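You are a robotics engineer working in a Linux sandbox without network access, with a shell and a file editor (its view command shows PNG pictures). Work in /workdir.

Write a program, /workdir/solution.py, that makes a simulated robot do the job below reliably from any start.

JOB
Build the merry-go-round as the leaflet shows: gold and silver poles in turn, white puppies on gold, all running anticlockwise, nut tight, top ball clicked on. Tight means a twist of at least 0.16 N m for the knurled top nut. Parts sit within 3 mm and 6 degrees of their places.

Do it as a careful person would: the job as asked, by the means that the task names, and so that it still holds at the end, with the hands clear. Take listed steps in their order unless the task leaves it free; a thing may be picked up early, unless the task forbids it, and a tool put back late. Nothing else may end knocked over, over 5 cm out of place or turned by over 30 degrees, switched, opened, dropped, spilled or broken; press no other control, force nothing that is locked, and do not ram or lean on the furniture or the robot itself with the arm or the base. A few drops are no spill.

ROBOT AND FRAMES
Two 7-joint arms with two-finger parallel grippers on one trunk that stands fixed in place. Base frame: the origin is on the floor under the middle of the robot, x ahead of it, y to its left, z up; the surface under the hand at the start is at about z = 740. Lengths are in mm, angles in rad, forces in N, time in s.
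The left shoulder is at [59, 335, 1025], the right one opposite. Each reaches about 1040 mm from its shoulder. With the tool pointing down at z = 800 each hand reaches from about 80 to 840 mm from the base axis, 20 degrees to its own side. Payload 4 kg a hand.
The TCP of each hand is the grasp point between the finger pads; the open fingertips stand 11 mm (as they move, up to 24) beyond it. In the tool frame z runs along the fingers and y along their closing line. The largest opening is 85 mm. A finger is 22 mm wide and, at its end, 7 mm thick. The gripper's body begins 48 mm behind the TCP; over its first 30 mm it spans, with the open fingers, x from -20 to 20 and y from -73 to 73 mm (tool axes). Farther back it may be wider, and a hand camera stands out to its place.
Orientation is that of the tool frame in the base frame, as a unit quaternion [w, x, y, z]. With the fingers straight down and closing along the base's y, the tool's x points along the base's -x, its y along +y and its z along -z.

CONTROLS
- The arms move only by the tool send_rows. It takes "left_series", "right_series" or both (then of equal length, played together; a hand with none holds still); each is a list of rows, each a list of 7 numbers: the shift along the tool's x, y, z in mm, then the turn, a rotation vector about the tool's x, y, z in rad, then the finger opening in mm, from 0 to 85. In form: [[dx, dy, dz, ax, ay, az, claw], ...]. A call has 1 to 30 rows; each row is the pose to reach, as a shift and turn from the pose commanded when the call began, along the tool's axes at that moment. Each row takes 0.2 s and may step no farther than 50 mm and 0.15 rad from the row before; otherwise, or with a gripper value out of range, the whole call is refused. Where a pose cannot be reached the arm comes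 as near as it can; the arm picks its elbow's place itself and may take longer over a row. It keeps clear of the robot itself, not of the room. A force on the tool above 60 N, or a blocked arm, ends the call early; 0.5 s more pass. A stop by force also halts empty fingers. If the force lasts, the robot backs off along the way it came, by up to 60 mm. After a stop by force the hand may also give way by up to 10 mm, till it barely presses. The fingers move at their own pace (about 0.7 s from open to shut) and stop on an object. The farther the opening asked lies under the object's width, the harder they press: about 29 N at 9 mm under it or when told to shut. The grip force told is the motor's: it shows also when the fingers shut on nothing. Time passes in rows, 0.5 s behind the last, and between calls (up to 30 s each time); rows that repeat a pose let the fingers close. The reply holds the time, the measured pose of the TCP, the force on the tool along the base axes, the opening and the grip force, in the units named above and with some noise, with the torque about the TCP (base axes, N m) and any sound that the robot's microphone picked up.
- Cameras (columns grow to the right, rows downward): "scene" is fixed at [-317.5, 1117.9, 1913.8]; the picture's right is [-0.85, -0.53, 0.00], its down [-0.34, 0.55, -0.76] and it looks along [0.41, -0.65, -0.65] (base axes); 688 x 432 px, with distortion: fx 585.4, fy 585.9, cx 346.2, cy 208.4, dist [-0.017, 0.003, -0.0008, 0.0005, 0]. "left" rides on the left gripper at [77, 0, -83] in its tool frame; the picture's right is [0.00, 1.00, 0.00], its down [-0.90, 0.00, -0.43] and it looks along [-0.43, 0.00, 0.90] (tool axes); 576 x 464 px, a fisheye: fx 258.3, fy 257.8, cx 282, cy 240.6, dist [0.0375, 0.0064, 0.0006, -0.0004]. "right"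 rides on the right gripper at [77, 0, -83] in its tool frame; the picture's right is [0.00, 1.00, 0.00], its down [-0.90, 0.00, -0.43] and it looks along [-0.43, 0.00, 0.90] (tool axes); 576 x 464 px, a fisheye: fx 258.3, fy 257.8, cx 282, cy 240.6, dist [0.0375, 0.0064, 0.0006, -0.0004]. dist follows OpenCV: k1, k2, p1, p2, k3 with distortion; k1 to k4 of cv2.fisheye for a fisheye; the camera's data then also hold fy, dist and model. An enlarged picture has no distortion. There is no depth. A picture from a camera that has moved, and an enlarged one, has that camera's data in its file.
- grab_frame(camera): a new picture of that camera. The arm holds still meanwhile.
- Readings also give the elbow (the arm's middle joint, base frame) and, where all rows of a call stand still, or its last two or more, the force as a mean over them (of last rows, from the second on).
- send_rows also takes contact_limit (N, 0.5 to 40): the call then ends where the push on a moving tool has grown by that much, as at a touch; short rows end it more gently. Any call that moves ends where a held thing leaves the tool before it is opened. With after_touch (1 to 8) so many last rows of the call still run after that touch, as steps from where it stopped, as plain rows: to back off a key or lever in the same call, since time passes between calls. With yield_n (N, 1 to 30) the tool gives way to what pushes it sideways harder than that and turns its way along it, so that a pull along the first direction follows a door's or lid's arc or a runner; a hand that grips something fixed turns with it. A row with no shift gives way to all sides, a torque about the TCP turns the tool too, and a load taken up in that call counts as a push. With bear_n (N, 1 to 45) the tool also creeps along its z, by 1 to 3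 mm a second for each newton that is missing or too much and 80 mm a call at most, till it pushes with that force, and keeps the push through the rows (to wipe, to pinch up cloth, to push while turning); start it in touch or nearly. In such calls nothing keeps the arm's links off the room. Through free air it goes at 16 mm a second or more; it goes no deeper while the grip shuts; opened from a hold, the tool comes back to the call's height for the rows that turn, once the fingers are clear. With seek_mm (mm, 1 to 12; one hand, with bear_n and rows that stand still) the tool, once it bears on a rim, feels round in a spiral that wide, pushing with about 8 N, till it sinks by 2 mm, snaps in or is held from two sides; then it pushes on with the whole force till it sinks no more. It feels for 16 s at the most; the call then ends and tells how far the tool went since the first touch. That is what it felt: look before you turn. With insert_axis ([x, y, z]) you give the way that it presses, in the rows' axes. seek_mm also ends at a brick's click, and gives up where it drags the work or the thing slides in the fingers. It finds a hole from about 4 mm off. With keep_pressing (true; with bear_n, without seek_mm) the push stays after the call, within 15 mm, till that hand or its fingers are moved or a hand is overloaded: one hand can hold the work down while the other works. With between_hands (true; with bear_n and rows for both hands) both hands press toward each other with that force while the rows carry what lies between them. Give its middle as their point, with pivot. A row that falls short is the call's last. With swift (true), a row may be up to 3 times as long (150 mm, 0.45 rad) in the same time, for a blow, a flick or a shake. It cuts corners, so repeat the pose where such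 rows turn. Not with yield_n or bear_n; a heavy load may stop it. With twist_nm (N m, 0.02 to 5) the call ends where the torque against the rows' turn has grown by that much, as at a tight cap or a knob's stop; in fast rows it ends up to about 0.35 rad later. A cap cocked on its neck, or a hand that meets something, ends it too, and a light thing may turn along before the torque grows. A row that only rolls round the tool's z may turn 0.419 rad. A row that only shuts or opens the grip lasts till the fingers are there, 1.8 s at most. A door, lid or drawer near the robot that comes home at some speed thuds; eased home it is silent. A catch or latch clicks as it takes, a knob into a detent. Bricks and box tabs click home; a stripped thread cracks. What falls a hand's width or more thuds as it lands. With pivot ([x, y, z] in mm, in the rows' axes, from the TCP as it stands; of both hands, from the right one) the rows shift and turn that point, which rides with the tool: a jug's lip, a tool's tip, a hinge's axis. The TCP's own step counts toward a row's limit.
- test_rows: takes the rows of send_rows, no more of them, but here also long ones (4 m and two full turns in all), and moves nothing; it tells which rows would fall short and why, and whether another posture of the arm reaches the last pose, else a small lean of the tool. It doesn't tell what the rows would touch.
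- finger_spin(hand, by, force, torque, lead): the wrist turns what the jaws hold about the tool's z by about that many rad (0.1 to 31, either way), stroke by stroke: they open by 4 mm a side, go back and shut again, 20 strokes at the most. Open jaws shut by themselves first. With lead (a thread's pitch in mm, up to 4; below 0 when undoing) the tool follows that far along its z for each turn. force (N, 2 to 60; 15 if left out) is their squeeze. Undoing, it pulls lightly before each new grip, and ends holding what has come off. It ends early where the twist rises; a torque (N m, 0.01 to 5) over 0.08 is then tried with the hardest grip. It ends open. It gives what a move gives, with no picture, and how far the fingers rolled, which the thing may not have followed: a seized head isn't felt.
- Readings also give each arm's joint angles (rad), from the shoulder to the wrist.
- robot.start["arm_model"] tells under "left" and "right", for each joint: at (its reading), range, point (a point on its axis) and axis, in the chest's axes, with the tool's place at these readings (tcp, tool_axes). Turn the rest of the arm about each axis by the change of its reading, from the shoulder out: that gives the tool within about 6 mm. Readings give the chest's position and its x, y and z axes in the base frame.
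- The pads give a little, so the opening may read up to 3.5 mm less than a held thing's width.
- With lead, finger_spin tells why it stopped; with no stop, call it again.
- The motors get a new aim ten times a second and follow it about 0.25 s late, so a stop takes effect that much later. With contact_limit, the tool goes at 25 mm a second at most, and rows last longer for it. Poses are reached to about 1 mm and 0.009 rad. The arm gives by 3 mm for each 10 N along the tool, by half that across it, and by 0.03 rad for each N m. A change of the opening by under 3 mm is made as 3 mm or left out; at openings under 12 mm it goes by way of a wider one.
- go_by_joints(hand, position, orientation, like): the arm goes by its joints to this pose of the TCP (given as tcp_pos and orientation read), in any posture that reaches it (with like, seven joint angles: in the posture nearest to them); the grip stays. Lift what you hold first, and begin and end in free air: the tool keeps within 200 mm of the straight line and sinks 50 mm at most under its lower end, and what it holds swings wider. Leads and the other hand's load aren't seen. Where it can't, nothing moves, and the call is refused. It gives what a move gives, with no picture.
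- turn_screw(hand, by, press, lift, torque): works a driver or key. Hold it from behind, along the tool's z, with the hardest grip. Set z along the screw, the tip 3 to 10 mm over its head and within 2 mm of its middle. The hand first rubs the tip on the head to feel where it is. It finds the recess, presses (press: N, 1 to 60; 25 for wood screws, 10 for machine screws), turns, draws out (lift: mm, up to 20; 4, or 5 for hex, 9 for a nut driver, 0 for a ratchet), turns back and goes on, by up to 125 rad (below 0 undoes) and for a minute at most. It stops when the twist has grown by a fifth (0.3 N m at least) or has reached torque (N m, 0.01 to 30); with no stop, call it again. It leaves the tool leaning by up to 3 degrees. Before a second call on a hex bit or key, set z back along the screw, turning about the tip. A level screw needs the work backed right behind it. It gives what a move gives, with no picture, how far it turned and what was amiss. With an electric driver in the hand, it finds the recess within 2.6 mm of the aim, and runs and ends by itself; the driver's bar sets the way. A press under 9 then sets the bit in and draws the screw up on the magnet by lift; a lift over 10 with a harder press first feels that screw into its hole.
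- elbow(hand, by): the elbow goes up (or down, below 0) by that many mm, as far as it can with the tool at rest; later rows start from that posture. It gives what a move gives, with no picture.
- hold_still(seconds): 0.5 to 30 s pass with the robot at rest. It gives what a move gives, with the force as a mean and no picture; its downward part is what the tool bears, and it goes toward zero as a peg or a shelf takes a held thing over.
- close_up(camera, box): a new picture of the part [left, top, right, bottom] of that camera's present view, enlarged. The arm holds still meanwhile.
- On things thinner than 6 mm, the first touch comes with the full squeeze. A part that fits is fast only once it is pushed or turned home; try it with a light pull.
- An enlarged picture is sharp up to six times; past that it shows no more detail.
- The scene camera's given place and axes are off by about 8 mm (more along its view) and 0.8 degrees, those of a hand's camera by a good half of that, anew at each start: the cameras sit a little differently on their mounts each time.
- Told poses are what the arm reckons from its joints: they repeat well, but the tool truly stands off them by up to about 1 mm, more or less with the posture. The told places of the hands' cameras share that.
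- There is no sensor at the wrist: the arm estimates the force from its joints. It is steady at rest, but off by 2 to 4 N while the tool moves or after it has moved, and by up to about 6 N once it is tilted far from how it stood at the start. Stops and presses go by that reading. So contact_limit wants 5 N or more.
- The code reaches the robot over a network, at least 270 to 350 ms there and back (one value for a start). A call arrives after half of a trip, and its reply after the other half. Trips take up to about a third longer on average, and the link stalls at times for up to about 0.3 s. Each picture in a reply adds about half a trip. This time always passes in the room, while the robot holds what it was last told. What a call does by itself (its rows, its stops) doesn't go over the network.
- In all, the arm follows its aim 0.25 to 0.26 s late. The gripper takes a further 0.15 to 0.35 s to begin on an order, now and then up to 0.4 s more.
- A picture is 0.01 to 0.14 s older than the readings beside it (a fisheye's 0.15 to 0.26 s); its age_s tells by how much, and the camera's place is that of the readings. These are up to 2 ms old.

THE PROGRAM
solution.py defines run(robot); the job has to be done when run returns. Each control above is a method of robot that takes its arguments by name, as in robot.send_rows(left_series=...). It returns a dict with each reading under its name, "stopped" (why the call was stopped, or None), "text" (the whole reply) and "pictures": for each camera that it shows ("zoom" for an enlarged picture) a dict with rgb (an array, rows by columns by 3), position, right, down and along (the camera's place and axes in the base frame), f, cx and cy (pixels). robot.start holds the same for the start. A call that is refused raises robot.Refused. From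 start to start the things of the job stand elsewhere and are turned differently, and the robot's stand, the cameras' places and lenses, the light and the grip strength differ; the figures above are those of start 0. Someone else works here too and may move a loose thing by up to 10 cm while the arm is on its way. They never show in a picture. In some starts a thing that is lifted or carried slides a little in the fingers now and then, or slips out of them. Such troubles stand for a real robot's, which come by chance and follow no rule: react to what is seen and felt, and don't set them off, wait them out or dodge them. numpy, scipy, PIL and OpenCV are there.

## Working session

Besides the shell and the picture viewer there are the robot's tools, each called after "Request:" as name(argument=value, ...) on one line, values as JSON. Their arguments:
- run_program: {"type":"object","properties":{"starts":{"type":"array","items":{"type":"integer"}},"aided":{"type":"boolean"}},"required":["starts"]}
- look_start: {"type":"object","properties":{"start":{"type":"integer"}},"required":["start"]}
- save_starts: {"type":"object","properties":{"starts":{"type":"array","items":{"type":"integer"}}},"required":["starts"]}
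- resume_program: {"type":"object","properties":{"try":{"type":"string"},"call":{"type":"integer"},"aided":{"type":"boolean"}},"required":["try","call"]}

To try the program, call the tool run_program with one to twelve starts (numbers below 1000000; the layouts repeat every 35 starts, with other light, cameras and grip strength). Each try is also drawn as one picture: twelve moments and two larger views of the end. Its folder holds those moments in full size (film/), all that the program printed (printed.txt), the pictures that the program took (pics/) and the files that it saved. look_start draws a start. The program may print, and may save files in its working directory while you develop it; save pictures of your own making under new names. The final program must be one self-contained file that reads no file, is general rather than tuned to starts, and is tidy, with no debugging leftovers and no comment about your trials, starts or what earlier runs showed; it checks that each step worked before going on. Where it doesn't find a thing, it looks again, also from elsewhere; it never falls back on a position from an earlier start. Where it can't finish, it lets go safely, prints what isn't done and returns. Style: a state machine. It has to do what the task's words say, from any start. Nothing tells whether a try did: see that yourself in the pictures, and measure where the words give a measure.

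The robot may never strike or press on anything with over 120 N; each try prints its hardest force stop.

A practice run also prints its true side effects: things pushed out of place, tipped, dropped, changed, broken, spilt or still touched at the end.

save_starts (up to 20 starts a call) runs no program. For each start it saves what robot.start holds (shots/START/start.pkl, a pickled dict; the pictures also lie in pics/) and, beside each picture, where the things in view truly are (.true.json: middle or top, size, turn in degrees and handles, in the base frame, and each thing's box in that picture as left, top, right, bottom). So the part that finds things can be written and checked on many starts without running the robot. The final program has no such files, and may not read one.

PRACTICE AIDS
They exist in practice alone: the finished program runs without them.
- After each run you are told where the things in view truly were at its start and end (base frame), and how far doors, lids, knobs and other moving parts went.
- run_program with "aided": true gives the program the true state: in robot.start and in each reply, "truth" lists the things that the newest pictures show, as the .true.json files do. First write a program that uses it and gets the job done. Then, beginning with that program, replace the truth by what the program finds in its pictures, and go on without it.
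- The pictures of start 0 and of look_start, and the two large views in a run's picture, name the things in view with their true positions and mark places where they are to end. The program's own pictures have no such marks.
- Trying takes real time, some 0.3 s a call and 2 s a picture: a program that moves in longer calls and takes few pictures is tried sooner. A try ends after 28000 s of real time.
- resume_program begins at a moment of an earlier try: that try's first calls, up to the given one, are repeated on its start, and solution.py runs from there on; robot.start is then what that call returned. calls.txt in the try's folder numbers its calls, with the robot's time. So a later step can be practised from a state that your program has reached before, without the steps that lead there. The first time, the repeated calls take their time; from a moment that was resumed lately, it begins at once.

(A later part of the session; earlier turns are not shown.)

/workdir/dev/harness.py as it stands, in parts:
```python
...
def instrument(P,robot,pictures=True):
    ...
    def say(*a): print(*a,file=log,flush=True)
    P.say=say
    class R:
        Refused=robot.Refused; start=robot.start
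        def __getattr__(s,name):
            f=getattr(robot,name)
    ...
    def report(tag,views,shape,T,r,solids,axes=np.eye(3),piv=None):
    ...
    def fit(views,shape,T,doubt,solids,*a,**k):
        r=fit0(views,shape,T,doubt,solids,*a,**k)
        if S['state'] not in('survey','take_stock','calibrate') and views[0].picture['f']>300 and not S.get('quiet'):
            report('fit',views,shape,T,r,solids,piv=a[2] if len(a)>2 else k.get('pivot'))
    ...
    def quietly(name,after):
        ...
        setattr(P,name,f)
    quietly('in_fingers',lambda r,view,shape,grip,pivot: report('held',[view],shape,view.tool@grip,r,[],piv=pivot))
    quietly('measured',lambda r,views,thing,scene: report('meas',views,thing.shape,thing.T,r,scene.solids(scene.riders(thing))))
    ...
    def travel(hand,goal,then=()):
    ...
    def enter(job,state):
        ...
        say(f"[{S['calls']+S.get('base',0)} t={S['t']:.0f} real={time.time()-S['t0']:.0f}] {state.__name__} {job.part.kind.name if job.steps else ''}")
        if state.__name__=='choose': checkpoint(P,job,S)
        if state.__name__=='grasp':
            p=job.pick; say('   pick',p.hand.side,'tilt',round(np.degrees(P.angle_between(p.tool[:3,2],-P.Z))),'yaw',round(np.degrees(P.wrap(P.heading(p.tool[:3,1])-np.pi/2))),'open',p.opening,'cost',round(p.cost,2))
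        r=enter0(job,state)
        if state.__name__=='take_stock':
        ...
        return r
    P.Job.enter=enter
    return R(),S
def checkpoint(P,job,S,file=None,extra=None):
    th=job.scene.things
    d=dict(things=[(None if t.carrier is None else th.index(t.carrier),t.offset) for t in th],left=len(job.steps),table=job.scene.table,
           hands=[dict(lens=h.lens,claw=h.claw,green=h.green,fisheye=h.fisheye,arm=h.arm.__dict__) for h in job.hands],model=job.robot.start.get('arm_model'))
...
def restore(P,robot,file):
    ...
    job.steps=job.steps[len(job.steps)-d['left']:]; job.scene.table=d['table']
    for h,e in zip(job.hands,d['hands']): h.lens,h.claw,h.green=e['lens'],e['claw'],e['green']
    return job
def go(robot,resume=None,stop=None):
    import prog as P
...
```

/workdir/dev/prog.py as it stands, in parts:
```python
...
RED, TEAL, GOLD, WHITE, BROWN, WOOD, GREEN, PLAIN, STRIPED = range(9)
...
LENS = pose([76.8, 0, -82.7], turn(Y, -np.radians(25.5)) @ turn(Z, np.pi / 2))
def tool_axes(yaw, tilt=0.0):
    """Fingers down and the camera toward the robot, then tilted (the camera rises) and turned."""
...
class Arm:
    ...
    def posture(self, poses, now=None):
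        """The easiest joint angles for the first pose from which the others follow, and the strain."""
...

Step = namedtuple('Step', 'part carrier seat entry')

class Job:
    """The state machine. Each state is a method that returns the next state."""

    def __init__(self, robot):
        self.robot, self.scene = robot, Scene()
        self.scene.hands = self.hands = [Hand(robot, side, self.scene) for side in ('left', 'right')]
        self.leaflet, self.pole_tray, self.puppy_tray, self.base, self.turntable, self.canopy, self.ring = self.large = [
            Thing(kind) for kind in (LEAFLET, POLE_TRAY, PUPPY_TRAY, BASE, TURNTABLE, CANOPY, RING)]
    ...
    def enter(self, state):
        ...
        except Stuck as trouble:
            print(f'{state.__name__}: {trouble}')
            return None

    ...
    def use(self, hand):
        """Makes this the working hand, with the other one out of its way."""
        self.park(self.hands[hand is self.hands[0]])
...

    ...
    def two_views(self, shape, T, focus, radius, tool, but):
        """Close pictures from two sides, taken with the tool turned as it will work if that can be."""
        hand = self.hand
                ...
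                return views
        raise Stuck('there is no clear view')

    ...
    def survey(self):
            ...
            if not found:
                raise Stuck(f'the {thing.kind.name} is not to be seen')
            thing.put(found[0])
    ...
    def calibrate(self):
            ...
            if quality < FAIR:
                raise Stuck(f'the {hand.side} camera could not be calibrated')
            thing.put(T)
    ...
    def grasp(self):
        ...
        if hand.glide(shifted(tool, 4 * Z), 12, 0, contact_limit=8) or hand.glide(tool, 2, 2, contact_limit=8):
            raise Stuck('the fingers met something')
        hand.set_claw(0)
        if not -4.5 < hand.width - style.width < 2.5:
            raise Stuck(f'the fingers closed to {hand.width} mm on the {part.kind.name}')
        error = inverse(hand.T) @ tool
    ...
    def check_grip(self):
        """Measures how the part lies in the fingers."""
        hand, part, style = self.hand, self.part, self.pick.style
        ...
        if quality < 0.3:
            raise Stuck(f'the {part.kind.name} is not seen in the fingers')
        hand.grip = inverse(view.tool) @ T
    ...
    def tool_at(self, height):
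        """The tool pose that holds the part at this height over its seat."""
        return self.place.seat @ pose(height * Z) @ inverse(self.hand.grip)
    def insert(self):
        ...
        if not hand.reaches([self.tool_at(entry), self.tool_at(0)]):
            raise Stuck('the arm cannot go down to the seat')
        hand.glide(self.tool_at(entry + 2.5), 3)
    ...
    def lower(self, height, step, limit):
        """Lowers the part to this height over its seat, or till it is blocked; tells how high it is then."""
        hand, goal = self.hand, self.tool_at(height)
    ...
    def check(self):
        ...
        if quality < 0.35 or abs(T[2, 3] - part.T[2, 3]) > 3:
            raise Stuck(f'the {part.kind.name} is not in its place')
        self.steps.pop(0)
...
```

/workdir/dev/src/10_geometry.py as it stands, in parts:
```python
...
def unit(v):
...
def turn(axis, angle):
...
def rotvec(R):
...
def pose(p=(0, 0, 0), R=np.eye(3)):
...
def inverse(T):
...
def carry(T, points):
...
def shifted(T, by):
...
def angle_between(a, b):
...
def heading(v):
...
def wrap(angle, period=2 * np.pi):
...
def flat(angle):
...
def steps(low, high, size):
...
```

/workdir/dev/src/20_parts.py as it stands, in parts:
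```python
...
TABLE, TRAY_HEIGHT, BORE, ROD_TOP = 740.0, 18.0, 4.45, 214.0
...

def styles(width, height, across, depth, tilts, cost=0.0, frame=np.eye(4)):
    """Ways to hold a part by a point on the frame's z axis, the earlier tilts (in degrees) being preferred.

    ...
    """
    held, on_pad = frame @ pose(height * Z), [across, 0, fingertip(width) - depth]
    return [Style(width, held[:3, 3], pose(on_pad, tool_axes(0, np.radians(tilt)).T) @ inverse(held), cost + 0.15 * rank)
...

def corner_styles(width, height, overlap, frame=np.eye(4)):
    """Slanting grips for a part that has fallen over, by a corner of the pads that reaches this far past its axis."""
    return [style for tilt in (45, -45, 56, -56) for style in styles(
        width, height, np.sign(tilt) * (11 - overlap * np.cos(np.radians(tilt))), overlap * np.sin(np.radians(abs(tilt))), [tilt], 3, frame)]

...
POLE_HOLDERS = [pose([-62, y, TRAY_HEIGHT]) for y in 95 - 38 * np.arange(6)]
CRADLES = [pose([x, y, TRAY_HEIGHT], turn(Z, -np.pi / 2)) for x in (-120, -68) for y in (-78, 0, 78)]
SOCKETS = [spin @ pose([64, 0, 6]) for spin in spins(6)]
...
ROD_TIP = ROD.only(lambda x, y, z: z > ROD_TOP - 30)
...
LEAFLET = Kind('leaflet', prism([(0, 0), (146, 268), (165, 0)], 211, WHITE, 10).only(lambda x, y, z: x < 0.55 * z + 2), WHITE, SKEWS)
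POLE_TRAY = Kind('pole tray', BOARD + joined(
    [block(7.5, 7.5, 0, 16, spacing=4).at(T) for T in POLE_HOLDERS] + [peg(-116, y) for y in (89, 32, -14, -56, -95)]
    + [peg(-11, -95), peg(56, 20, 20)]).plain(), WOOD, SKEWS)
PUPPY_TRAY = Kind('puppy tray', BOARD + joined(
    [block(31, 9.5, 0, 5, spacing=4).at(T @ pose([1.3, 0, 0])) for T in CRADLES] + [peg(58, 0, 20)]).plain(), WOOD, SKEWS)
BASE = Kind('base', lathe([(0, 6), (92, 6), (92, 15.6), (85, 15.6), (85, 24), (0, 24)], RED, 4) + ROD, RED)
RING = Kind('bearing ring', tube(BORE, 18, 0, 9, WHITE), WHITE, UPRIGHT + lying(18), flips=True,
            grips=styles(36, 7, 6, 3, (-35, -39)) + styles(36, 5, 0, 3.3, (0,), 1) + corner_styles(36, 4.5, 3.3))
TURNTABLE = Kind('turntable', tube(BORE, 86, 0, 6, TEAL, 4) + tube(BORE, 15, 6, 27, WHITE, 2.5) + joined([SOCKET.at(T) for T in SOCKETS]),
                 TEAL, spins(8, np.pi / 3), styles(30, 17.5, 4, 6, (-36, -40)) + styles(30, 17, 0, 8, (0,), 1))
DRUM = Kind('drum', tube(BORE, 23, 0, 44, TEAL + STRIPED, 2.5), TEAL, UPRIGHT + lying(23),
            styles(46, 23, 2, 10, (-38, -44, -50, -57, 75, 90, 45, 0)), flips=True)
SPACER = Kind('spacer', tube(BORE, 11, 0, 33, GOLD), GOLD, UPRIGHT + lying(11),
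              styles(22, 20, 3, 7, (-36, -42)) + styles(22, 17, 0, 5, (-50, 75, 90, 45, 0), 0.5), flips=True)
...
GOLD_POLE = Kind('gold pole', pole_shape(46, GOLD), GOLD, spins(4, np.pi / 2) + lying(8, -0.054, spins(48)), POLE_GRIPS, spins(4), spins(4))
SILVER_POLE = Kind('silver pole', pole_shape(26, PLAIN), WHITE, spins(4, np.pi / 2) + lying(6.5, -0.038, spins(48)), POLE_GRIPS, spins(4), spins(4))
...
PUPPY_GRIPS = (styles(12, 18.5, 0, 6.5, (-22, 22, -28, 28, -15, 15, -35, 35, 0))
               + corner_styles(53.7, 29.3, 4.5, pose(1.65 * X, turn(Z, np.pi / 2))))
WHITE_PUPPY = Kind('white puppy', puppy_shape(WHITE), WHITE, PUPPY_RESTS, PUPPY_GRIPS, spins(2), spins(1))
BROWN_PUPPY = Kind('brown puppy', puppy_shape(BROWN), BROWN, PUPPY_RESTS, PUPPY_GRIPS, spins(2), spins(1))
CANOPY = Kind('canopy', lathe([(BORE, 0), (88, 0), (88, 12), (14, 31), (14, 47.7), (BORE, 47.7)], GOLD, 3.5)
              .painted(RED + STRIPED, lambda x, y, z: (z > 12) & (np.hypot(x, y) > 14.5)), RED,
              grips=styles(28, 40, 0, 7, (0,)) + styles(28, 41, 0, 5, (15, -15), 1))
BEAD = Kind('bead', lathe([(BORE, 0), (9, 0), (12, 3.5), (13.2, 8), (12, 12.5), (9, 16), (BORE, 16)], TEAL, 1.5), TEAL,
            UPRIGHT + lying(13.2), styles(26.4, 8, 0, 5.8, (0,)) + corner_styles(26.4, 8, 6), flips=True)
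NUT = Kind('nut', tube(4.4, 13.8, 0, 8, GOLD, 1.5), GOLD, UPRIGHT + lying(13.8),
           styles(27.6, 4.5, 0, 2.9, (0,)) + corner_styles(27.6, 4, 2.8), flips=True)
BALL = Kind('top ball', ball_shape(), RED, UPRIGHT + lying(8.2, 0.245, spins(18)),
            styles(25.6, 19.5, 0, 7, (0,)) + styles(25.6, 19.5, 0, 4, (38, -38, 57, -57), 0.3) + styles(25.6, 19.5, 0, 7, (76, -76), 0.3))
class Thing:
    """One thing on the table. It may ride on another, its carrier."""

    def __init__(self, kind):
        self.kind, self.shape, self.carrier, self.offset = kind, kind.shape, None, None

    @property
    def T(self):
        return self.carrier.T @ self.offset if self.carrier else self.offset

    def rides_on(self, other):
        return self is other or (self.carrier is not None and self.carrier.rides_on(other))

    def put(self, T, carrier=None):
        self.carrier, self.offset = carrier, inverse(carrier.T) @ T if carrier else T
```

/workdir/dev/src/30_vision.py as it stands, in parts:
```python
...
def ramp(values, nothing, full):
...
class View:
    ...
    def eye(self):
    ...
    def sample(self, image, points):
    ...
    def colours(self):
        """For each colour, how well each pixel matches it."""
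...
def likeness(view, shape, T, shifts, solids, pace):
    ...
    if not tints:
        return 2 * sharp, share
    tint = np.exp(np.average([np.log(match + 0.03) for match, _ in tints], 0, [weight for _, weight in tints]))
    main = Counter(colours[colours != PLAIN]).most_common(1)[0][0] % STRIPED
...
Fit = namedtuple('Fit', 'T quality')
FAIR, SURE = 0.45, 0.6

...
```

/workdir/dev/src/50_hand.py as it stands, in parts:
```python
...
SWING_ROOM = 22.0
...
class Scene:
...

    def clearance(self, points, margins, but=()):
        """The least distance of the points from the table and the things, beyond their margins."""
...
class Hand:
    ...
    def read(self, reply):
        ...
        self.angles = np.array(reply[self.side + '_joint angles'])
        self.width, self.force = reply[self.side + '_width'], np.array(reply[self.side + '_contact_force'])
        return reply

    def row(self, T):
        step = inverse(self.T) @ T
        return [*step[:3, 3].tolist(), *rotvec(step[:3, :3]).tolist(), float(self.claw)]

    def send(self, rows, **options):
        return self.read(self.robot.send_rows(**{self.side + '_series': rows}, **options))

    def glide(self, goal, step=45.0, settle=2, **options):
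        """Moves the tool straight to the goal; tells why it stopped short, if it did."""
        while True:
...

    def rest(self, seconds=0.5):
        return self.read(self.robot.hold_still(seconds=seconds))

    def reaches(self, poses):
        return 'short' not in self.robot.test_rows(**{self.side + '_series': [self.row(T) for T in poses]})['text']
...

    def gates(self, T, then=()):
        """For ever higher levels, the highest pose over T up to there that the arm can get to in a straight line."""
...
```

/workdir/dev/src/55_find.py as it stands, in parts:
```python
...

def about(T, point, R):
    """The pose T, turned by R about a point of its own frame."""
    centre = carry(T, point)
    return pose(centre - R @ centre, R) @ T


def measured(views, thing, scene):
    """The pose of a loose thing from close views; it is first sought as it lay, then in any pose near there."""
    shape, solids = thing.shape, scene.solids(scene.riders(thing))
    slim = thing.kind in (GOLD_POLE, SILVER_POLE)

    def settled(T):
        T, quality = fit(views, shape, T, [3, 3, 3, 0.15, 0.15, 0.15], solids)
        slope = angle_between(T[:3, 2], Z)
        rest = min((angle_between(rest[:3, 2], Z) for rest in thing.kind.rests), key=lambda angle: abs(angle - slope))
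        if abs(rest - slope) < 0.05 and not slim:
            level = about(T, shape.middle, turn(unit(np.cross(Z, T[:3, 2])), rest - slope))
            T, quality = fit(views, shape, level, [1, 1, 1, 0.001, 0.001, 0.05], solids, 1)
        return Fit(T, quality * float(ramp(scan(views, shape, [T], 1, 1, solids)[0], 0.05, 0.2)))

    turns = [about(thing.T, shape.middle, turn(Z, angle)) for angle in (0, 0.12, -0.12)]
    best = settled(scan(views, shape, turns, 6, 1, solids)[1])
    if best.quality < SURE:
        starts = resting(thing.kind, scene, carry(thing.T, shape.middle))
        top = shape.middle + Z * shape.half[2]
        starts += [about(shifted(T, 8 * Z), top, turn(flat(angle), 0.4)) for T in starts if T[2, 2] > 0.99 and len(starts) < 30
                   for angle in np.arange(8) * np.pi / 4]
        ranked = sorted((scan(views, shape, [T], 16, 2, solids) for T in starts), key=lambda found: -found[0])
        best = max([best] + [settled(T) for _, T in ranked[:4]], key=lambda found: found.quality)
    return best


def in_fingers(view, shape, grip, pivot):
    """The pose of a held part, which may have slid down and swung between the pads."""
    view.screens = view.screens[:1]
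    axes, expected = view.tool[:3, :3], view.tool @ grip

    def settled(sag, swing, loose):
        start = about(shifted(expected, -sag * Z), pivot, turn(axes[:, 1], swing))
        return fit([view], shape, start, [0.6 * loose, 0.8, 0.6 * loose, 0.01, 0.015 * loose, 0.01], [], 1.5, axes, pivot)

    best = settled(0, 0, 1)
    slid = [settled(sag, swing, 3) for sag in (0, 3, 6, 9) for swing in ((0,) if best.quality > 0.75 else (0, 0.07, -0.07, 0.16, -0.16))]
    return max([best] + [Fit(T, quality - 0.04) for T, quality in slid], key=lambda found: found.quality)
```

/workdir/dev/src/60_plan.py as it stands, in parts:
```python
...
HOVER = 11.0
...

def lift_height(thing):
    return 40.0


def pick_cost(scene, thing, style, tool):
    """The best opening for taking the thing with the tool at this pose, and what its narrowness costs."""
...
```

```bash
cd /workdir/dev; python3 - <<'E'
p='src/20_parts.py'; s=open(p).read()
s=s.replace("corner_styles(53.7, 29.3, 4.5, pose(1.65 * X, turn(Z, np.pi / 2)))","corner_styles(53.7, 29.3, 4.5, turn(Z, np.pi / 2))")
s=s.replace('''tilts, cost=0.0, frame=np.eye(4)):
    """Ways to hold a part by a point on the frame's z axis,''','''tilts, cost=0.0, facing=np.eye(3)):
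    """Ways to hold a part by a point on its axis,''')
s=s.replace("held, on_pad = frame @ pose(height * Z),","held, on_pad = pose(height * Z, facing),")
s=s.replace("overlap, frame=np.eye(4)):","overlap, facing=np.eye(3)):").replace("[tilt], 3, frame)]","[tilt], 3, facing)]")
s=s.replace('''    def put(self, T, carrier=None):
        self.carrier, self.offset = carrier, inverse(carrier.T) @ T if carrier else T
''','''    def put(self, T, carrier=None):
        self.carrier, self.offset = carrier, inverse(carrier.T) @ T if carrier else T

    def shift_to(self, T):
        self.put(T, self.carrier)
''')
s=s.replace("        self.kind, self.shape, self.carrier, self.offset = kind, kind.shape, None, None\n","        self.kind, self.shape, self.carrier, self.offset, self.misses = kind, kind.shape, None, None, []\n")
s=s.replace('"""One thing on the table. It may ride on another, its carrier."""','"""One thing on the table. It may ride on another, its carrier. `misses` are places where it was sought in vain."""')
s=s.replace('''    @property
    def T(self):
        return self.carrier.T @ self.offset if self.carrier else self.offset
''','''    @property
    def T(self):
        return self.carrier.T @ self.offset if self.carrier else self.offset

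    @property
    def middle(self):
        return carry(self.T, self.shape.middle)
''')
open(p,'w').write(s)

p='src/50_hand.py'; s=open(p).read()
s=s.replace('''        self.width, self.force = reply[self.side + '_width'], np.array(reply[self.side + '_contact_force'])
        return reply
''','''        self.width, self.force = reply[self.side + '_width'], np.array(reply[self.side + '_contact_force'])
        if self.load and (self.width < self.held_width - 2.5 or 'left the tool' in (reply['stopped'] or '')):
            lost = self.unload()
            raise Stuck(f'the {lost.kind.name} slipped out of the fingers')
        return reply

    def unload(self):
        """Takes note that the load is no longer held, and gives it."""
        part, self.load = self.load, None
        part.put(self.T @ self.grip)
        return part
''')
s=s.replace('''    def rest(self, seconds=0.5):
        return self.read(self.robot.hold_still(seconds=seconds))

''','''    def open_by(self, gap):
        self.set_claw(max(self.width, 6) + gap)

''')
s=s.replace('''    def gates(self''','''    def rise(self, least, step):
        """Goes straight up by this much or more, till the hand and its load are in the clear."""
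        height = least
        while height < 230 and self.room(shifted(self.T, Z * height)) < 9:
            height += 10
        while height > 10 and not np.isfinite(self.arm.posture([shifted(self.T, Z * height)])[1]):
            height -= 10
        if self.glide(shifted(self.T, Z * height), step):
            raise Stuck(f'the {self.side} hand is caught')

    def gates(self''')
s=s.replace('''    def clearance(self''','''    def spare_places(self, but):
        """Free places on the table, the roomiest and handiest first."""
        taken = np.concatenate([carry(T, shape.skin[::5, 0]) for shape, T in self.solids(but)])[:, :2]
        places = [np.array([x, y, TABLE]) for x in range(240, 680, 20) for y in range(-540, 541, 20)]
        merit = {tuple(place): min(np.linalg.norm(taken - place[:2], axis=1).min(), 2 * self.inside_table(place), 110)
                 - 0.1 * np.hypot(place[0] - 430, abs(place[1]) - 200) for place in places}
        while places:
            best = max(places, key=lambda place: merit[tuple(place)])
            yield best
            places = [place for place in places if np.linalg.norm(place - best) > 70 and merit[tuple(place)] > 20]

    def clearance(self''')
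open(p,'w').write(s)

p='src/55_find.py'; s=open(p).read()
old=s[s.index("def about("):s.index("def in_fingers(")]
new='''def about(T, point, R):
    """The pose T, turned by R about a point of its own frame."""
    centre = carry(T, point)
    return pose(centre - R @ centre, R) @ T


def best_of(fits):
    return max(fits, key=lambda found: found.quality)


def measured(views, thing, scene):
    """The pose of a loose thing from close views; it is first sought as it lay, then in any pose near there."""
    shape, solids = thing.shape, scene.solids(scene.riders(thing))

    def settled(T):
        T, quality = fit(views, shape, T, [3, 3, 3, 0.15, 0.15, 0.15], solids)
        slope = angle_between(T[:3, 2], Z)
        rest = min((angle_between(rest[:3, 2], Z) for rest in thing.kind.rests), key=lambda angle: abs(angle - slope))
        if abs(rest - slope) < 0.05 and thing.kind not in (GOLD_POLE, SILVER_POLE):
            level = about(T, shape.middle, turn(unit(np.cross(Z, T[:3, 2])), rest - slope))
            T, quality = fit(views, shape, level, [1, 1, 1, 0.001, 0.001, 0.05], solids, 1)
        return Fit(T, quality * float(ramp(scan(views, shape, [T], 1, 1, solids)[0], 0.05, 0.2)))

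    turns = [about(thing.T, shape.middle, turn(Z, angle)) for angle in (0, 0.12, -0.12, np.pi)]
    best = settled(scan(views, shape, turns, 6, 1, solids)[1])
    if best.quality < GOOD:
        starts = resting(thing.kind, scene, thing.middle)
        starts += [about(shifted(starts[0], 8 * Z), shape.middle, turn(flat(angle), lean))
                   for angle in np.arange(8) * np.pi / 4 for lean in (0.2, 0.45)]
        ranked = sorted((scan(views, shape, [T], 16, 2, solids) for T in starts), key=lambda found: -found[0])
        best = best_of([best] + [settled(T) for _, T in ranked[:5]])
    return best


def located(views, shape, starts, reach, doubt, solids, **options):
    """The pose of a part of the merry-go-round, which lies near one of the starts, most likely the first."""
    return best_of(fit(views, shape, T, doubt, solids, 3, **options)
                   for T in (starts[0], scan(views, shape, starts, reach, 1, solids)[1]))


'''
s=s.replace(old,new)
s=s.replace('''0.015 * loose, 0.01], [], 1.5, axes, pivot)''','''0.015 * loose, 0.01], [], 1 + loose / 2, axes, pivot)''')
s=s.replace("if best.quality > 0.75 else","if best.quality > GOOD else")
s=s.replace("    return max([best] + [Fit(T, quality - 0.04) for T, quality in slid], key=lambda found: found.quality)","    return best_of([best] + [Fit(T, quality - 0.04) for T, quality in slid])")
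s=s.replace('''def about(''','''def whereabouts(views, thing, scene, level=None):
    """The likeliest pose of a thing by pictures from high above; the pose known so far is kept if it will do."""
    def trust(likeness, T):
        return likeness * 0.4 ** sum(np.linalg.norm((carry(T, thing.shape.middle) - miss)[:2]) < 15 for miss in thing.misses)

    options = []
    if thing.T is not None:
        near = best_views(views, thing.middle, 3)
        likeness = scan(near, thing.shape, [thing.T], 2, 2, scene.solids(scene.riders(thing)))[0] if near else 1.0
        if likeness > 0.25 and not thing.misses:
            return thing.T
        options.append((trust(1.5 * likeness + 0.08, thing.T), thing.T))
    options += [(trust(likeness, T), T) for likeness, T in sightings(views, thing, scene, level) if likeness > 0.04]
    return max(options, key=lambda option: option[0])[1] if options else None


def about(''')
open(p,'w').write(s)
p='src/30_vision.py'; s=open(p).read()
s=s.replace("FAIR, SURE = 0.45, 0.6","FAIR, GOOD = 0.5, 0.75")
s=s.replace("        return 2 * sharp, share\n","        return 2 * sharp * (1 - view.sample(view.colours[GOLD], inside).mean(1)), share\n")
open(p,'w').write(s)
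p='src/60_plan.py'; s=open(p).read()
s=s.replace('''def lift_height(thing):
    return 40.0


''','')
open(p,'w').write(s)
E
cat > src/70_job.py <<'E'
# ---------------------------------------------------------------- the job

Step = namedtuple('Step', 'part carrier seat entry')
PATIENCE = 9
LOOKOUTS = [(np.pi, 0.35, [(520, 390), (520, 130), (270, 130), (270, 390)]),
            (2.2, 0.2, [(560, 270), (420, 520), (400, 270), (420, 0), (220, 260)]),
            (4.1, 0.2, [(540, 450), (540, 60), (330, -30), (330, 230), (260, 480)])]


class Job:
    """The state machine. Each state is a method that returns the next state.

    survey -> calibrate -> take_stock, and then for each step of the leaflet
    choose -> inspect -> grasp -> aim -> insert -> release, screw or click -> check; at last finish.
    A state that gets stuck leads to recover -> search, and in the end to give_up.
    """

    def __init__(self, robot):
        self.robot, self.scene = robot, Scene()
        self.scene.hands = self.hands = [Hand(robot, side, self.scene) for side in ('left', 'right')]
        self.leaflet, self.pole_tray, self.puppy_tray, self.base, self.turntable, self.canopy, self.ring = self.large = [
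            Thing(kind) for kind in (LEAFLET, POLE_TRAY, PUPPY_TRAY, BASE, TURNTABLE, CANOPY, RING)]
        drum, spacer, ball, nut, bead = self.small = [Thing(kind) for kind in (DRUM, SPACER, BALL, NUT, BEAD)]
        self.poles = [Thing(kind) for kind in (GOLD_POLE, SILVER_POLE) * 3]
        self.puppies = [Thing(kind) for kind in (WHITE_PUPPY, BROWN_PUPPY) * 3]
        self.scene.things = self.large + self.small + self.poles + self.puppies
        height, stack = 24.0, []
        for part in (self.ring, self.turntable, drum, spacer, self.canopy, bead, nut, ball):
            stack.append(Step(part, self.base, pose(height * Z), ROD_TOP - height))
            height += {RING: 9, TURNTABLE: 27, DRUM: 44, SPACER: 33, CANOPY: 47.7, BEAD: 16, NUT: 8, BALL: 0}[part.kind]
        poles = [Step(pole, self.turntable, socket, 14) for pole, socket in zip(self.poles, SOCKETS)]
        puppies = [Step(puppy, pole, pose((collar - 7) * Z, turn(Z, np.pi / 2)), 96 - collar)
                   for puppy, pole, collar in zip(self.puppies, self.poles, (46, 26) * 3)]
        self.steps = stack[:4] + poles + puppies[::2] + puppies[1::2] + stack[4:]
        self.hand, self.uncalibrated, self.views = self.hands[0], list(self.hands), []
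        self.pick, self.place, self.setbacks, self.rounds = None, None, 0, 0

    @property
    def step(self):
        return self.steps[0]

    @property
    def part(self):
        return self.step.part

    @property
    def seat(self):
        return self.step.carrier.T @ self.step.seat if self.step.carrier else self.step.seat

    def run(self):
        state = self.survey
        while state:
            state = self.enter(state)

    def enter(self, state):
        try:
            return state()
        except (Stuck, self.robot.Refused) as trouble:
            print(f'{state.__name__}: {trouble}')
            if state in (self.give_up, self.finish):
                return None
            self.setbacks += 1
            return self.recover if self.setbacks < PATIENCE else self.give_up

    # -- helpers

    def park(self, hand):
        if hand.arm.side * hand.T[1, 3] < 380 or hand.T[2, 3] < 1040:
            R = hand.T[:3, :3] if hand.load else tool_axes(0)
            poses = [pose([300, hand.arm.side * 460, 1085], turn(Z, yaw) @ R) for yaw in np.arange(24) * np.pi / 12]
            postures = [hand.arm.posture([T], hand.angles) for T in poses]
            hand.travel(poses[np.argmin([np.abs(angles - hand.angles).max() + 0.3 * effort for angles, effort in postures])])

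    def use(self, hand):
        """Makes this the working hand, with the other one out of its way."""
        self.park(self.hands[hand is self.hands[0]])
        self.hand = hand

    def look_round(self):
        """Pictures of the table from high above, taken by the empty hands, each time from other places."""
        yaw, tilt, places = LOOKOUTS[self.rounds % len(LOOKOUTS)]
        self.rounds, self.views = self.rounds + 1, []
        free = [hand for hand in self.hands if not hand.load]
        for hand in free:
            self.use(hand)
            for x, y in places + [(480, -90), (300, -110)] * (len(free) == 1):
                T = pose([x, hand.arm.side * y, 1085], tool_axes(yaw, tilt))
                if np.isfinite(hand.arm.posture([T])[1]) and hand.room(T) > SWING_ROOM:
                    hand.travel(T)
                    self.views.append(hand.survey())

    def two_views(self, shape, T, focus, radius, tool, but):
        """Close pictures from two sides, taken with the tool turned as it will work if that can be."""
        hand = self.hand
        yaw = heading(tool[:3, 1]) - np.pi / 2
        swings = np.roll([0, 0.8, -0.8, 1.6, -1.6, 2.4, -2.4, np.pi], -(self.setbacks // 2))
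        others = [turn(Z, swing) @ tool[:3, :3] if hand.load else tool_axes(yaw + swing, tilt) for swing in swings for tilt in (0, -0.4)]
        for R in [tool[:3, :3]] * (self.setbacks < 2) + others:
            poses = plan_views(hand, shape, T, focus, radius, R, but)
            if poses:
                views = []
                for at in poses:
                    hand.travel(at, [tool] if np.isfinite(hand.arm.posture([at, tool])[1]) else [])
                    views.append(hand.look(carry(T, focus), radius))
                return views
        raise Stuck('there is no clear view')

    @staticmethod
    def missed(thing):
        thing.misses.append(thing.middle)
        return Stuck(f'the {thing.kind.name} is not where it was')

    # -- getting to know the table

    def survey(self):
        for hand in self.hands:
            hand.glide(raised(hand.T, 1085), settle=0)
        self.look_round()
        self.scene.table = table_outline(self.views)
        for thing in self.large:
            level = TABLE if thing in self.large[:4] else None
            side = {self.pole_tray: -1, self.puppy_tray: 1}.get(thing, 0)
            found = [T for likeness, T in sightings(self.views, thing, self.scene, level) if likeness > 0.1 and side * T[1, 3] >= 0]
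            if found:
                thing.put(found[0])
        for thing in self.large:
            if thing.T is None:
                raise Stuck(f'the {thing.kind.name} is not to be seen')
        return self.calibrate

    def calibrate(self):
        hand = self.uncalibrated[-1]
        self.use(hand)
        thing = max((self.ring, self.turntable), key=lambda thing: hand.arm.side * thing.T[1, 3])
        point, poses = thing.middle, []
        sights = itertools.cycle([(0.3, 300, -0.35, -0.1), (-0.25, 330, 0.35, -0.5), (0.0, 390, 0, 0.1), (0.45, 310, 0.3, 0.0)])
        for yaw in np.arange(8) * np.pi / 4 + 0.3 * self.setbacks:
            for tilt, *sight in itertools.islice(sights, 4):
                T = viewpoint(point, tool_axes(yaw, tilt), *sight)
                angles, effort = hand.arm.posture([T])
                if effort < 2.5 and T[2, 3] > 900 and hand.room(T) > 29:
                    poses.append((angles[6], T))
                    break
        views = []
        for _, T in sorted(poses, key=lambda entry: entry[0]):
            hand.travel(T)
            views.append(hand.look(point, thing.shape.radius + 16))
        T, quality = calibrate(views, thing.shape, thing.T, self.scene.solids([thing]))
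        if quality < FAIR:
            hand.lens = LENS
            raise Stuck(f'the {hand.side} camera could not be calibrated')
        thing.put(T)
        self.uncalibrated.pop()
        return self.calibrate if self.uncalibrated else self.take_stock

    def take_stock(self):
        for thing in self.large[:-1]:
            near = best_views(self.views, thing.middle, 5)
            thing.put(fit(near, thing.shape, thing.T, [5, 5, 2, 0.002, 0.002, 0.05], self.scene.solids([thing]), 8).T)
        for tray, holders, parts in ((self.pole_tray, POLE_HOLDERS, self.poles), (self.puppy_tray, CRADLES, self.puppies)):
            for part, holder in zip(parts, holders):
                part.put(tray.T @ holder, tray)
        self.sort_by_colour()
        for thing in self.small:
            thing.put(whereabouts(self.views, thing, self.scene))
        self.setbacks = 0
        return self.choose

    def sort_by_colour(self):
        """Tells gold from silver and white from brown among the parts that wait on their trays."""
        for tray, parts in ((self.pole_tray, self.poles), (self.puppy_tray, self.puppies)):
            waiting = [part for part in parts[::2] + parts[1::2] if part.carrier is tray]
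            seen = [(best_views(self.views, part.middle, 3), part.T) for part in waiting]
            if all(views for views, _ in seen):
                seen.sort(key=lambda entry: -scan(entry[0], parts[0].shape, [entry[1]], 3, 1, self.scene.solids(parts))[0])
                for part, (_, T) in zip(waiting, seen):
                    part.shift_to(T)

    # -- one step of the leaflet

    def plan(self, hands, step):
        def placing(hand, style, grip):
            seat = step.carrier.T @ step.seat if step.carrier else step.seat
            place = plan_place(hand, step.part, style.width, grip, seat, step.entry)
            return place.cost if place else np.inf
        return plan_pick(hands, step.part, placing)

    def detour(self):
        """A step that sets the part down where it can be taken anew in the way that its seat needs."""
        part = self.part
        origin, carrier = part.T, part.carrier
        rests = [rest for rest in part.kind.rests if (rest[2, 2] > 0.9) != (part in self.poles)]
        for place in itertools.islice(self.scene.spare_places([part]), 6):
            for rest in rests[::max(1, len(rests) // 4)]:
                aside = Step(part, None, shifted(rest, place - [*carry(rest, part.shape.middle)[:2], 0]), 0.0)
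                part.put(aside.seat)
                onward = self.plan(self.hands, self.step)
                part.put(origin, carrier)
                if onward and self.plan(self.hands, aside):
                    return aside
        raise Stuck(f'the {part.kind.name} cannot be gripped')

    def choose(self):
        if not self.steps:
            return self.finish
        if not self.step.carrier:
            self.steps.pop(0)
        if self.part.T is None:
            raise Stuck(f'the {self.part.kind.name} is not to be seen')
        self.pick = self.plan(self.hands, self.step)
        if not self.pick:
            self.steps.insert(0, self.detour())
            self.pick = self.plan(self.hands, self.step)
        self.use(self.pick.hand)
        return self.inspect

    def inspect(self):
        part = self.part
        views = self.two_views(part.shape, part.T, part.shape.middle, part.shape.radius + 10, self.pick.tool, [part])
        T, quality = measured(views, part, self.scene)
        if quality < FAIR:
            raise self.missed(part)
        part.shift_to(T)
        part.misses.clear()
        self.pick = self.plan([self.hand], self.step)
        if not self.pick:
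            self.setbacks += 1
            return self.choose if self.setbacks < PATIENCE else self.give_up
        return self.grasp

    def grasp(self):
        hand, part, (_, style, flip, tool, opening, _) = self.hand, self.part, self.pick
        hand.claw = opening
        hand.travel(shifted(tool, Z * approach_height(part)), [tool])
        view = hand.look(part.middle, min(part.shape.radius + 8, 70))
        if fit([view], part.shape, part.T, [0.3, 0.3, 0.3, 0.002, 0.002, 0.005], self.scene.solids([part]), 1.2).quality < 0.4:
            raise self.missed(part)
        if hand.glide(shifted(tool, 4 * Z), 12, 0, contact_limit=8) or hand.glide(tool, 2, 2, contact_limit=8):
            raise Stuck('the fingers met something')
        hand.set_claw(0)
        if not -4.5 < hand.width - style.width < 2.5:
            raise Stuck(f'the fingers closed to {hand.width} mm on the {part.kind.name}')
        error = inverse(hand.T) @ tool
        hand.grip = pose(error[:3, 3] * [1, 0, 1], turn(Y, rotvec(error[:3, :3])[1])) @ inverse(tool) @ part.T @ flip
        hand.load, hand.held_width = part, hand.width
        part.put(None)
        hand.rise(40, 8)
        self.check_grip()
        return self.aim

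    def check_grip(self):
        """Measures how the part lies in the fingers."""
        hand, part, style = self.hand, self.part, self.pick.style
        middle = part.shape.middle if part.shape.radius < 60 else style.point
        view = hand.look(carry(hand.T @ hand.grip, middle) - 3 * Z, min(part.shape.radius + 7, 58))
        T, quality = in_fingers(view, part.shape, hand.grip, style.point)
        if quality < 0.35:
            raise Stuck(f'the {part.kind.name} is not seen in the fingers')
        hand.grip = inverse(view.tool) @ T

    def aim(self):
        self.use(self.pick.hand)
        hand, step, carrier = self.hand, self.step, self.step.carrier
        self.place = plan_place(hand, self.part, self.pick.style.width, hand.grip, self.seat, step.entry)
        if not self.place:
            return self.set_down
        seating, tool = inverse(self.seat) @ self.place.seat, self.tool_at(step.entry + HOVER)
        if carrier is self.base:
            self.measure_rod(self.two_views(ROD_TIP, carrier.T, (ROD_TOP - 10) * Z, 26, tool, [carrier]))
        elif carrier is self.turntable:
            self.measure_turntable(self.two_views(carrier.shape, carrier.T, step.seat[:3, 3] + 10 * Z, 35, tool, [carrier]))
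        elif carrier:
            self.measure_pole(self.two_views(carrier.shape, carrier.T, 50 * Z, 62, tool, [carrier]), carrier)
        self.place = self.place._replace(seat=self.seat @ seating)
        return self.insert

    def measure_rod(self, views):
        T, quality = located(views, ROD_TIP, [self.base.T], 5, [2, 2, 2, 0.001, 0.001, 0.001], self.scene.solids([self.base]))
        if quality < FAIR:
            raise self.missed(self.base)
        self.base.put(T)
        self.base.misses.clear()

    def measure_turntable(self, views):
        table = self.turntable
        starts = [table.T @ pose(R=turn(Z, angle)) for angle in sorted(np.radians(np.arange(-28, 29, 2)), key=abs)]
        T, quality = located(views, table.shape, starts, 2, [1.5, 1.5, 1.5, 0.01, 0.01, 0.05], self.scene.solids([table]))
        if quality < FAIR:
            raise self.missed(table)
        table.shift_to(T)
        table.misses.clear()

    def measure_pole(self, views, pole):
        self.measure_turntable(views)
        upright = self.turntable.T @ SOCKETS[self.poles.index(pole)]
        leans = [about(upright, 7 * Z, turn(flat(angle), 0.035)) for angle in np.arange(8) * np.pi / 4]
        T, quality = located(views, pole.shape, [upright] + leans, 0, [0.3, 0.3, 0.7, 0.03, 0.03, 0.003],
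                             self.scene.solids([pole]), pivot=7 * Z)
        if quality < FAIR:
            raise Stuck(f'the {pole.kind.name} does not stand in its socket')
        pole.shift_to(T)

    def tool_at(self, height):
        """The tool pose that holds the part at this height over its seat."""
        return self.place.seat @ pose(height * Z) @ inverse(self.hand.grip) if self.step.carrier else shifted(
            self.place.seat @ inverse(self.hand.grip), height * Z)

    def lower(self, height, step, limit):
        """Lowers the part to this height over its seat, or till it is blocked; tells how high it is then."""
        hand, goal = self.hand, self.tool_at(height)
        while True:
            before = hand.T[2, 3]
            if not hand.glide(goal, step, 2, contact_limit=limit) or before - hand.T[2, 3] < 1.5:
                return height + hand.T[2, 3] - goal[2, 3]

    def insert(self):
        hand, entry = self.hand, self.step.entry
        hand.travel(self.tool_at(entry + HOVER), [self.tool_at(0)])
        self.check_grip()
        if not hand.reaches([self.tool_at(entry), self.tool_at(0)]):
            raise Stuck('the arm cannot go down to the seat')
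        hand.glide(self.tool_at(entry + 2.5), 3)
        if self.part.kind in (NUT, BALL) and self.step.carrier:
            return self.screw if self.part.kind is NUT else self.click
        if self.lower(max(entry - 6, 0.7), 1.5, 6) > max(entry - 4.5, 4):
            raise Stuck(f'the {self.part.kind.name} does not go on')
        if self.lower(0.3, 6, 9) > 8:
            raise Stuck(f'the {self.part.kind.name} sticks')
        return self.release

    def screw(self):
        raise Stuck('not written')

    def click(self):
        raise Stuck('not written')

    def release(self):
        hand, step = self.hand, self.step
        hand.unload()
        hand.set_claw(self.place.opening)
        step.part.put(self.place.seat, step.carrier)
        hand.glide(shifted(hand.T, Z * max(step.entry + HOVER, 35)), 20)
        return self.check if step.carrier else self.choose

    def sits(self, views):
        """Whether the pictures show the part in its seat."""
        part = self.part
        T, quality = fit(views, part.shape, part.T, [0.5, 0.5, 5, 0.01, 0.01, 0.05], self.scene.solids([part]), 3)
        return quality > FAIR and abs(T[2, 3] - part.T[2, 3]) < 2.5

    def check(self):
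        hand, part = self.hand, self.part
        radius = part.shape.radius + 8
        if not (self.sits([hand.look(part.middle, radius)])
                or self.sits(self.two_views(part.shape, part.T, part.shape.middle, radius, hand.T, [part]))):
            part.put(part.T)
            raise Stuck(f'the {part.kind.name} is not in its place')
        self.steps.pop(0)
        self.setbacks = 0
        return self.choose

    def finish(self):
        for hand in self.hands:
            self.park(hand)

    # -- trouble

    def recover(self):
        hand = self.hand
        if not hand.load and hand.claw == 0:
            hand.open_by(8)
        if hand.room(hand.T) < 9:
            hand.rise(20, 10)
        if self.uncalibrated:
            return self.survey
        return self.aim if hand.load and self.setbacks % 2 and not (self.base.misses or self.turntable.misses) else self.search

    def search(self):
        """Looks over the table for whatever is no longer where it was."""
        scene = self.scene
        self.look_round()
        self.find_base()
        for thing in scene.things:
            if thing.rides_on(self.base) or any(thing is hand.load for hand in self.hands):
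                continue
            T = whereabouts(self.views, thing, scene, TABLE if thing in self.large[:3] else None)
            if thing.T is None or not np.allclose(T, thing.T):
                thing.put(T)
        self.sort_by_colour()
        return self.aim if self.pick and self.pick.hand.load else self.choose

    def find_base(self):
        """Finds the base by the topmost wide part that it carries."""
        face = [thing for thing in (self.base, self.turntable, self.canopy) if thing.rides_on(self.base)][-1]
        T = whereabouts(self.views, face, self.scene, face.T[2, 3])
        if not np.allclose(T, face.T):
            swing = wrap(heading(T[:3, 0]) - heading(face.T[:3, 0]), np.pi / 3) * (face is self.turntable)
            self.base.put(pose([*T[:2, 3], self.base.T[2, 3]], turn(Z, swing) @ self.base.T[:3, :3]))

    def set_down(self):
        """Puts a part that cannot be built in as it is held on a free place of the table."""
        hand, part = self.hand, self.part
        held = hand.T @ hand.grip
        rest = max(part.kind.rests, key=lambda rest: rest[2, :3] @ held[2, :3] + 0.01 * np.trace(rest[:3, :3].T @ held[:3, :3]))
        for place in itertools.islice(self.scene.spare_places([]), 8):
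            seat = shifted(rest, place - [*carry(rest, part.shape.middle)[:2], 0])
            self.place = plan_place(hand, part, self.pick.style.width, hand.grip, seat, 0.0)
            if self.place:
                self.steps[:not self.step.carrier] = [Step(part, None, seat, 0.0)]
                self.setbacks += 1
                return self.insert
        raise Stuck(f'there is no room for the {part.kind.name}')

    def give_up(self):
        print('Not built in:', ', '.join(step.part.kind.name for step in self.steps if step.carrier))
        for hand in self.hands:
            if hand.load:
                hand.glide(shifted(hand.T, Z * (TABLE - hand.T[2, 3])), 6, 0, contact_limit=7)
                hand.unload()
                hand.open_by(10)
                hand.rise(60, 15)
        return self.finish


def run(robot):
    Job(robot).run()
E
python3 build.py; python3 - <<'E'
p='/workdir/dev/harness.py'; s=open(p).read()
s=s.replace("    for h,e in zip(job.hands,d['hands']): h.lens,h.claw,h.green=e['lens'],e['claw'],e['green']\n","    for h,e in zip(job.hands,d['hands']): h.lens,h.claw,h.green=e['lens'],e['claw'],e['green']\n    job.uncalibrated=[]; job.rounds=1\n")
s=s.replace("left=len(job.steps),table","left=sum(1 for s in job.steps if s.carrier),table")
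s=s.replace("if S['state'] not in('survey','take_stock','calibrate') and","if S['state'] not in('survey','take_stock','calibrate','search') and")
s=s.replace("    quietly('in_fingers'","    quietly('located',lambda r,views,shape,starts,reach,doubt,solids,**k: report('loc',views,shape,starts[0],r,solids,piv=k.get('pivot')))\n    quietly('in_fingers'")
old=s[s.index("        r=enter0(job,state)"):s.index("    P.Job.enter=enter")]
new='''        before=[None if t.T is None else t.middle for t in job.scene.things]
        r=enter0(job,state)
        if state.__name__=='take_stock':
            say('   ',[(t.kind.name,None if t.T is None else t.middle.round().astype(int).tolist()) for t in job.large+job.small])
        if state.__name__=='search':
            say('    moved:',[(t.kind.name,None if b is None else b.round().astype(int).tolist(),None if t.T is None else t.middle.round().astype(int).tolist(),None if t.T is None else round(np.degrees(P.angle_between(t.T[:3,2],P.Z)))) for t,b in zip(job.scene.things,before) if (b is None)!=(t.T is None) or b is not None and np.linalg.norm(b-t.middle)>0.5])
        if state.__name__ in('take_stock','search'):
            pickle.dump(dict(log=[dict(hand=v.hand.side,tag='survey',pic=v.picture,tool=v.tool,opening=round(min(85,v.hand.width))) for v in job.views],truth=S['truth'],green={h.side:h.green for h in job.hands},lens={h.side:h.lens for h in job.hands}),open(f"views_{S['calls']+S.get('base',0)}.pkl",'wb'))
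        return r
'''
s=s.replace(old,new)
s=s.replace("        if state.__name__=='choose': checkpoint(P,job,S)\n","        if state.__name__=='choose': checkpoint(P,job,S)\n        if state.__name__=='search': checkpoint(P,job,S,f\"pre_{S['calls']+S.get('base',0)}.pkl\")\n")
s=s.replace("    P.say=say\n","    P.say=say\n    def pr(*a): print(*a); say('  !!',*a)\n    P.print=pr\n")
open(p,'w').write(s)
E
cat > ../solution.py <<'E'
import sys; sys.path.insert(0,'/workdir/dev')
import harness
def run(robot): harness.go(robot,resume='/workdir/runs/014_start7/ck_281.pkl',stop=lambda job,state: len(job.steps)<=2 or job.setbacks>3)
E
```

```text
(no output)
```

Request:
resume_program(try="014_start7", call=281)

```text
start 7: the program ran to its end; ended at 867 s after 182 calls; force stops 0; side effects: none; picture: runs/015_start7/film.png
truly, at the start (base frame, mm): round red base middle [596.0, 51.0, 847.0], turned -168.0 degrees; white bearing ring middle [419.0, -204.0, 762.0], turned -90.0 degrees; teal turntable middle [593.0, 310.0, 772.0], turned -90.0 degrees; gold pole middle [473.0, -95.0, 806.0], turned -90.0 degrees; white wooden puppy middle [467.0, 387.0, 777.0], turned -90.0 degrees; silver pole middle [473.0, -133.0, 806.0], turned -90.0 degrees; brown wooden puppy middle [467.0, 309.0, 777.0], turned -90.0 degrees; gold pole middle [473.0, -209.0, 806.0], turned -90.0 degrees; white wooden puppy middle [467.0, 231.0, 777.0], turned -90.0 degrees; silver pole middle [473.0, -171.0, 806.0], turned -90.0 degrees; brown wooden puppy middle [415.0, 387.0, 777.0], turned -90.0 degrees; gold pole middle [473.0, -247.0, 806.0], turned -90.0 degrees; white wooden puppy middle [415.0, 309.0, 777.0], turned -90.0 degrees; silver pole middle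 [473.0, -285.0, 806.0], turned -90.0 degrees; brown wooden puppy middle [415.0, 231.0, 777.0], turned -90.0 degrees; striped drum middle [419.0, -102.0, 780.0], turned -90.0 degrees
truly, at the end (base frame, mm): round red base middle [596.0, 51.0, 847.0], turned -168.0 degrees; teal turntable middle [596.0, 51.0, 786.0], turned -162.0 degrees; gold pole middle [473.0, -95.0, 806.0], turned -90.0 degrees; white wooden puppy middle [467.0, 387.0, 777.0], turned -90.0 degrees; silver pole middle [473.0, -133.0, 806.0], turned -90.0 degrees; brown wooden puppy middle [467.0, 309.0, 777.0], turned -90.0 degrees; gold pole middle [609.0, 114.0, 827.0], turned -12.0 degrees; white wooden puppy middle [467.0, 231.0, 777.0], turned -90.0 degrees; silver pole middle [546.0, 96.0, 827.0], turned -132.0 degrees; brown wooden puppy middle [415.0, 387.0, 777.0], turned -90.0 degrees; gold pole middle [643.0, 8.0, 827.0], turned -42.0 degrees; white wooden puppy middle [415.0, 309.0, 777.0], turned -90.0 degrees; silver pole middle [653.0, 73.0, 827.0], turned -72.0 degrees; brown wooden puppy middle [415.0, 231.0, 777.0], turned -90.0 degrees; striped drum middle [595.0, 51.0, 822.0], turned -70.0 degrees; yellow column middle [596.0, 51.0, 860.0], turned 54.0 degrees
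insert: the silver pole does not go on
check: the silver pole is not in its place
grasp: the silver pole slipped out of the fingers
grasp: the fingers closed to 0.0 mm on the silver pole
left 13 t 867.2 real 288
```

```bash
cd /workdir/dev; cat > sl.py <<'E'
"""short log: one line per step"""
import sys,re
for f in sys.argv[1:]:
    print('=====',f); line=''
    for l in open(f+'/log.txt'):
        l=l.rstrip()
        m=re.match(r'\[(\d+) t=(\d+) real=(\d+)\] (\w+) ?(.*)',l)
        if m:
            if m[4] in('choose','survey'): print(line); line=f'[{m[1]} {m[2]}s] {m[5]}:'
            elif m[4] in('recover','search','set_down','give_up','screw','click'): line+=f' <{m[4]}@{m[1]}>'
            continue
        m=re.match(r'\s+(\w+)#(\d+) q=([\d.]+) at \[.*?\] d=\[(.*?)\] rot=\[(.*?)\] lean=(.*)',l)
        if m:
            d=[float(x) for x in m[4].split()]; n=sum(x*x for x in d)**.5
            line+=f' {m[1][0]}{m[2]}:{m[3][1:] if m[3][0]=="0" else "1"}'+(f'/{n:.1f}' if n>0.9 else ''); continue
        m=re.match(r'\s+pick (\w+) tilt (\S+) yaw (\S+) open (\S+)',l)
        if m: line+=f' ({m[1][0].upper()} t{m[2]} y{m[3]})'; continue
        m=re.match(r'\s+call (\d+) (\w+) stopped=(.*)',l)
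        if m:
            t=m[3]; k='touch' if 'changed by as much' in t else 'LOST' if 'left the tool' in t else t[:150]
            z=re.search(r'p=\[.*?, .*?, (.*?)\]',t); line+=f' {{{m[1]} {k} z{z[1] if z else ""}}}'; continue
        if 'REFUSED' in l: line+=' REF'; continue
        line+='\n    '+l.strip()[:420]+'\n   '
    print(line)
E
python3 sl.py ../runs/015_start7
```

```text
===== ../runs/015_start7

[281 0s] gold pole: m1:.96/2.4 (R t28 y91) f2:.94 h3:.98/0.9 l4:.95 h5:.99 f6:.96
[314 612s] silver pole: m7:.92/1.9 (R t1 y180) f8:.97 h9:.94 l10:.95/1.4 h11:.55 {342 touch z889.3}
    !! insert: the silver pole does not go on
    <recover@343> l12:.97 h13:.93/3.1 f14:.90/3.2 f15:.49/1.0
    !! check: the silver pole is not in its place
    <recover@368> <search@368>
    moved: []
   
[403 752s] silver pole: m16:.93/2.9 (L t4 y138) f17:.99 {418 LOST z918.3}
    !! grasp: the silver pole slipped out of the fingers
    <recover@418> <search@420>
    moved: [('white puppy', [468, 388, 777], [416, 310, 777], 0), ('brown puppy', [416, 388, 777], [416, 232, 777], 0), ('brown puppy', [416, 232, 777], [468, 310, 777], 0), ('white puppy', [416, 310, 777], [468, 388, 777], 0), ('brown puppy', [468, 310, 777], [416, 388, 777], 0)]
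   
[451 837s] silver pole: m18:.63/71.9 (L t9 y89) f19:.57
    !! grasp: the fingers closed to 0.0 mm on the silver pole
   
```

```bash
cd /workdir; sed -n '/^\[314/,/^\[403/p' runs/015_start7/log.txt | cut -c1-250; cd runs/015_start7/fits; python3 ../../../dev/mont.py /workdir/dev/m1.png 3 0.8 009_grasp.jpg 011_insert.jpg 013_insert.jpg 014_check.jpg 015_check.jpg
```

```text
[314 t=612 real=61] choose silver pole
[314 t=612 real=61] inspect silver pole
   meas#7 q=0.92 at [ 472.5 -170.5  806.1] d=[-0.9 -1.   1.4] rot=[ 0.6  0.1 -0.2] lean=0.6
[321 t=622 real=73] grasp silver pole
   pick right tilt 1 yaw 180 open 20 cost 1.13
   fit#8 q=0.97 at [ 472.4 -170.6  806.1] d=[-0.1 -0.1  0. ] rot=[-0.1  0.  -0. ] lean=0.5
   held#9 q=0.94 at [ 472.7 -170.8  882.8] d=[-0.  -0.5 -0.1] rot=[-0.2  0.2 -0. ] lean=0.7
[329 t=635 real=84] aim silver pole
   loc#10 q=0.95 at [594.5  51.1 785.4] d=[-0.5 -0.8  1. ] rot=[ 0.1 -0.  -0.2] lean=0.3
[336 t=646 real=98] insert silver pole
   held#11 q=0.55 at [549.   95.2 888.2] d=[-0.5  0.1  0.2] rot=[2.5 2.5 0. ] lean=3.5
   call 342 send_rows stopped=stopped in row 8 (right hand): the force on the tool changed by as much as was asked; the commanded pose now lies on the row's line, as far along as the tool got {}  right: F=[1.2, -1.3, 1.0] w=5.9 p=[549.0, 96.5, 889.3]
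  !! insert: the silver pole does not go on
[343 t=658 real=112] recover silver pole
[344 t=660 real=115] aim silver pole
   loc#12 q=0.97 at [595.3  51.2 785.5] d=[0.8 0.2 0.1] rot=[-0.2 -0.   1.2] lean=0.2
[350 t=665 real=130] insert silver pole
   held#13 q=0.93 at [548.   94.5 885.5] d=[-0.3  0.3 -3.1] rot=[-2.3 -3.  -0. ] lean=4.0
[358 t=680 real=149] release silver pole
[360 t=684 real=155] check silver pole
   fit#14 q=0.90 at [548.1  94.7 829.1] d=[-0.3 -0.3  3.2] rot=[-0.1 -0.1 -0.1] lean=0.2
   fit#15 q=0.49 at [548.1  94.8 826.8] d=[-0.4 -0.2  0.9] rot=[-0.   0.3 -0.3] lean=0.1
  !! check: the silver pole is not in its place
[368 t=692 real=162] recover silver pole
[368 t=692 real=162] search silver pole
    moved: []
[403 t=752 real=204] choose silver pole
```

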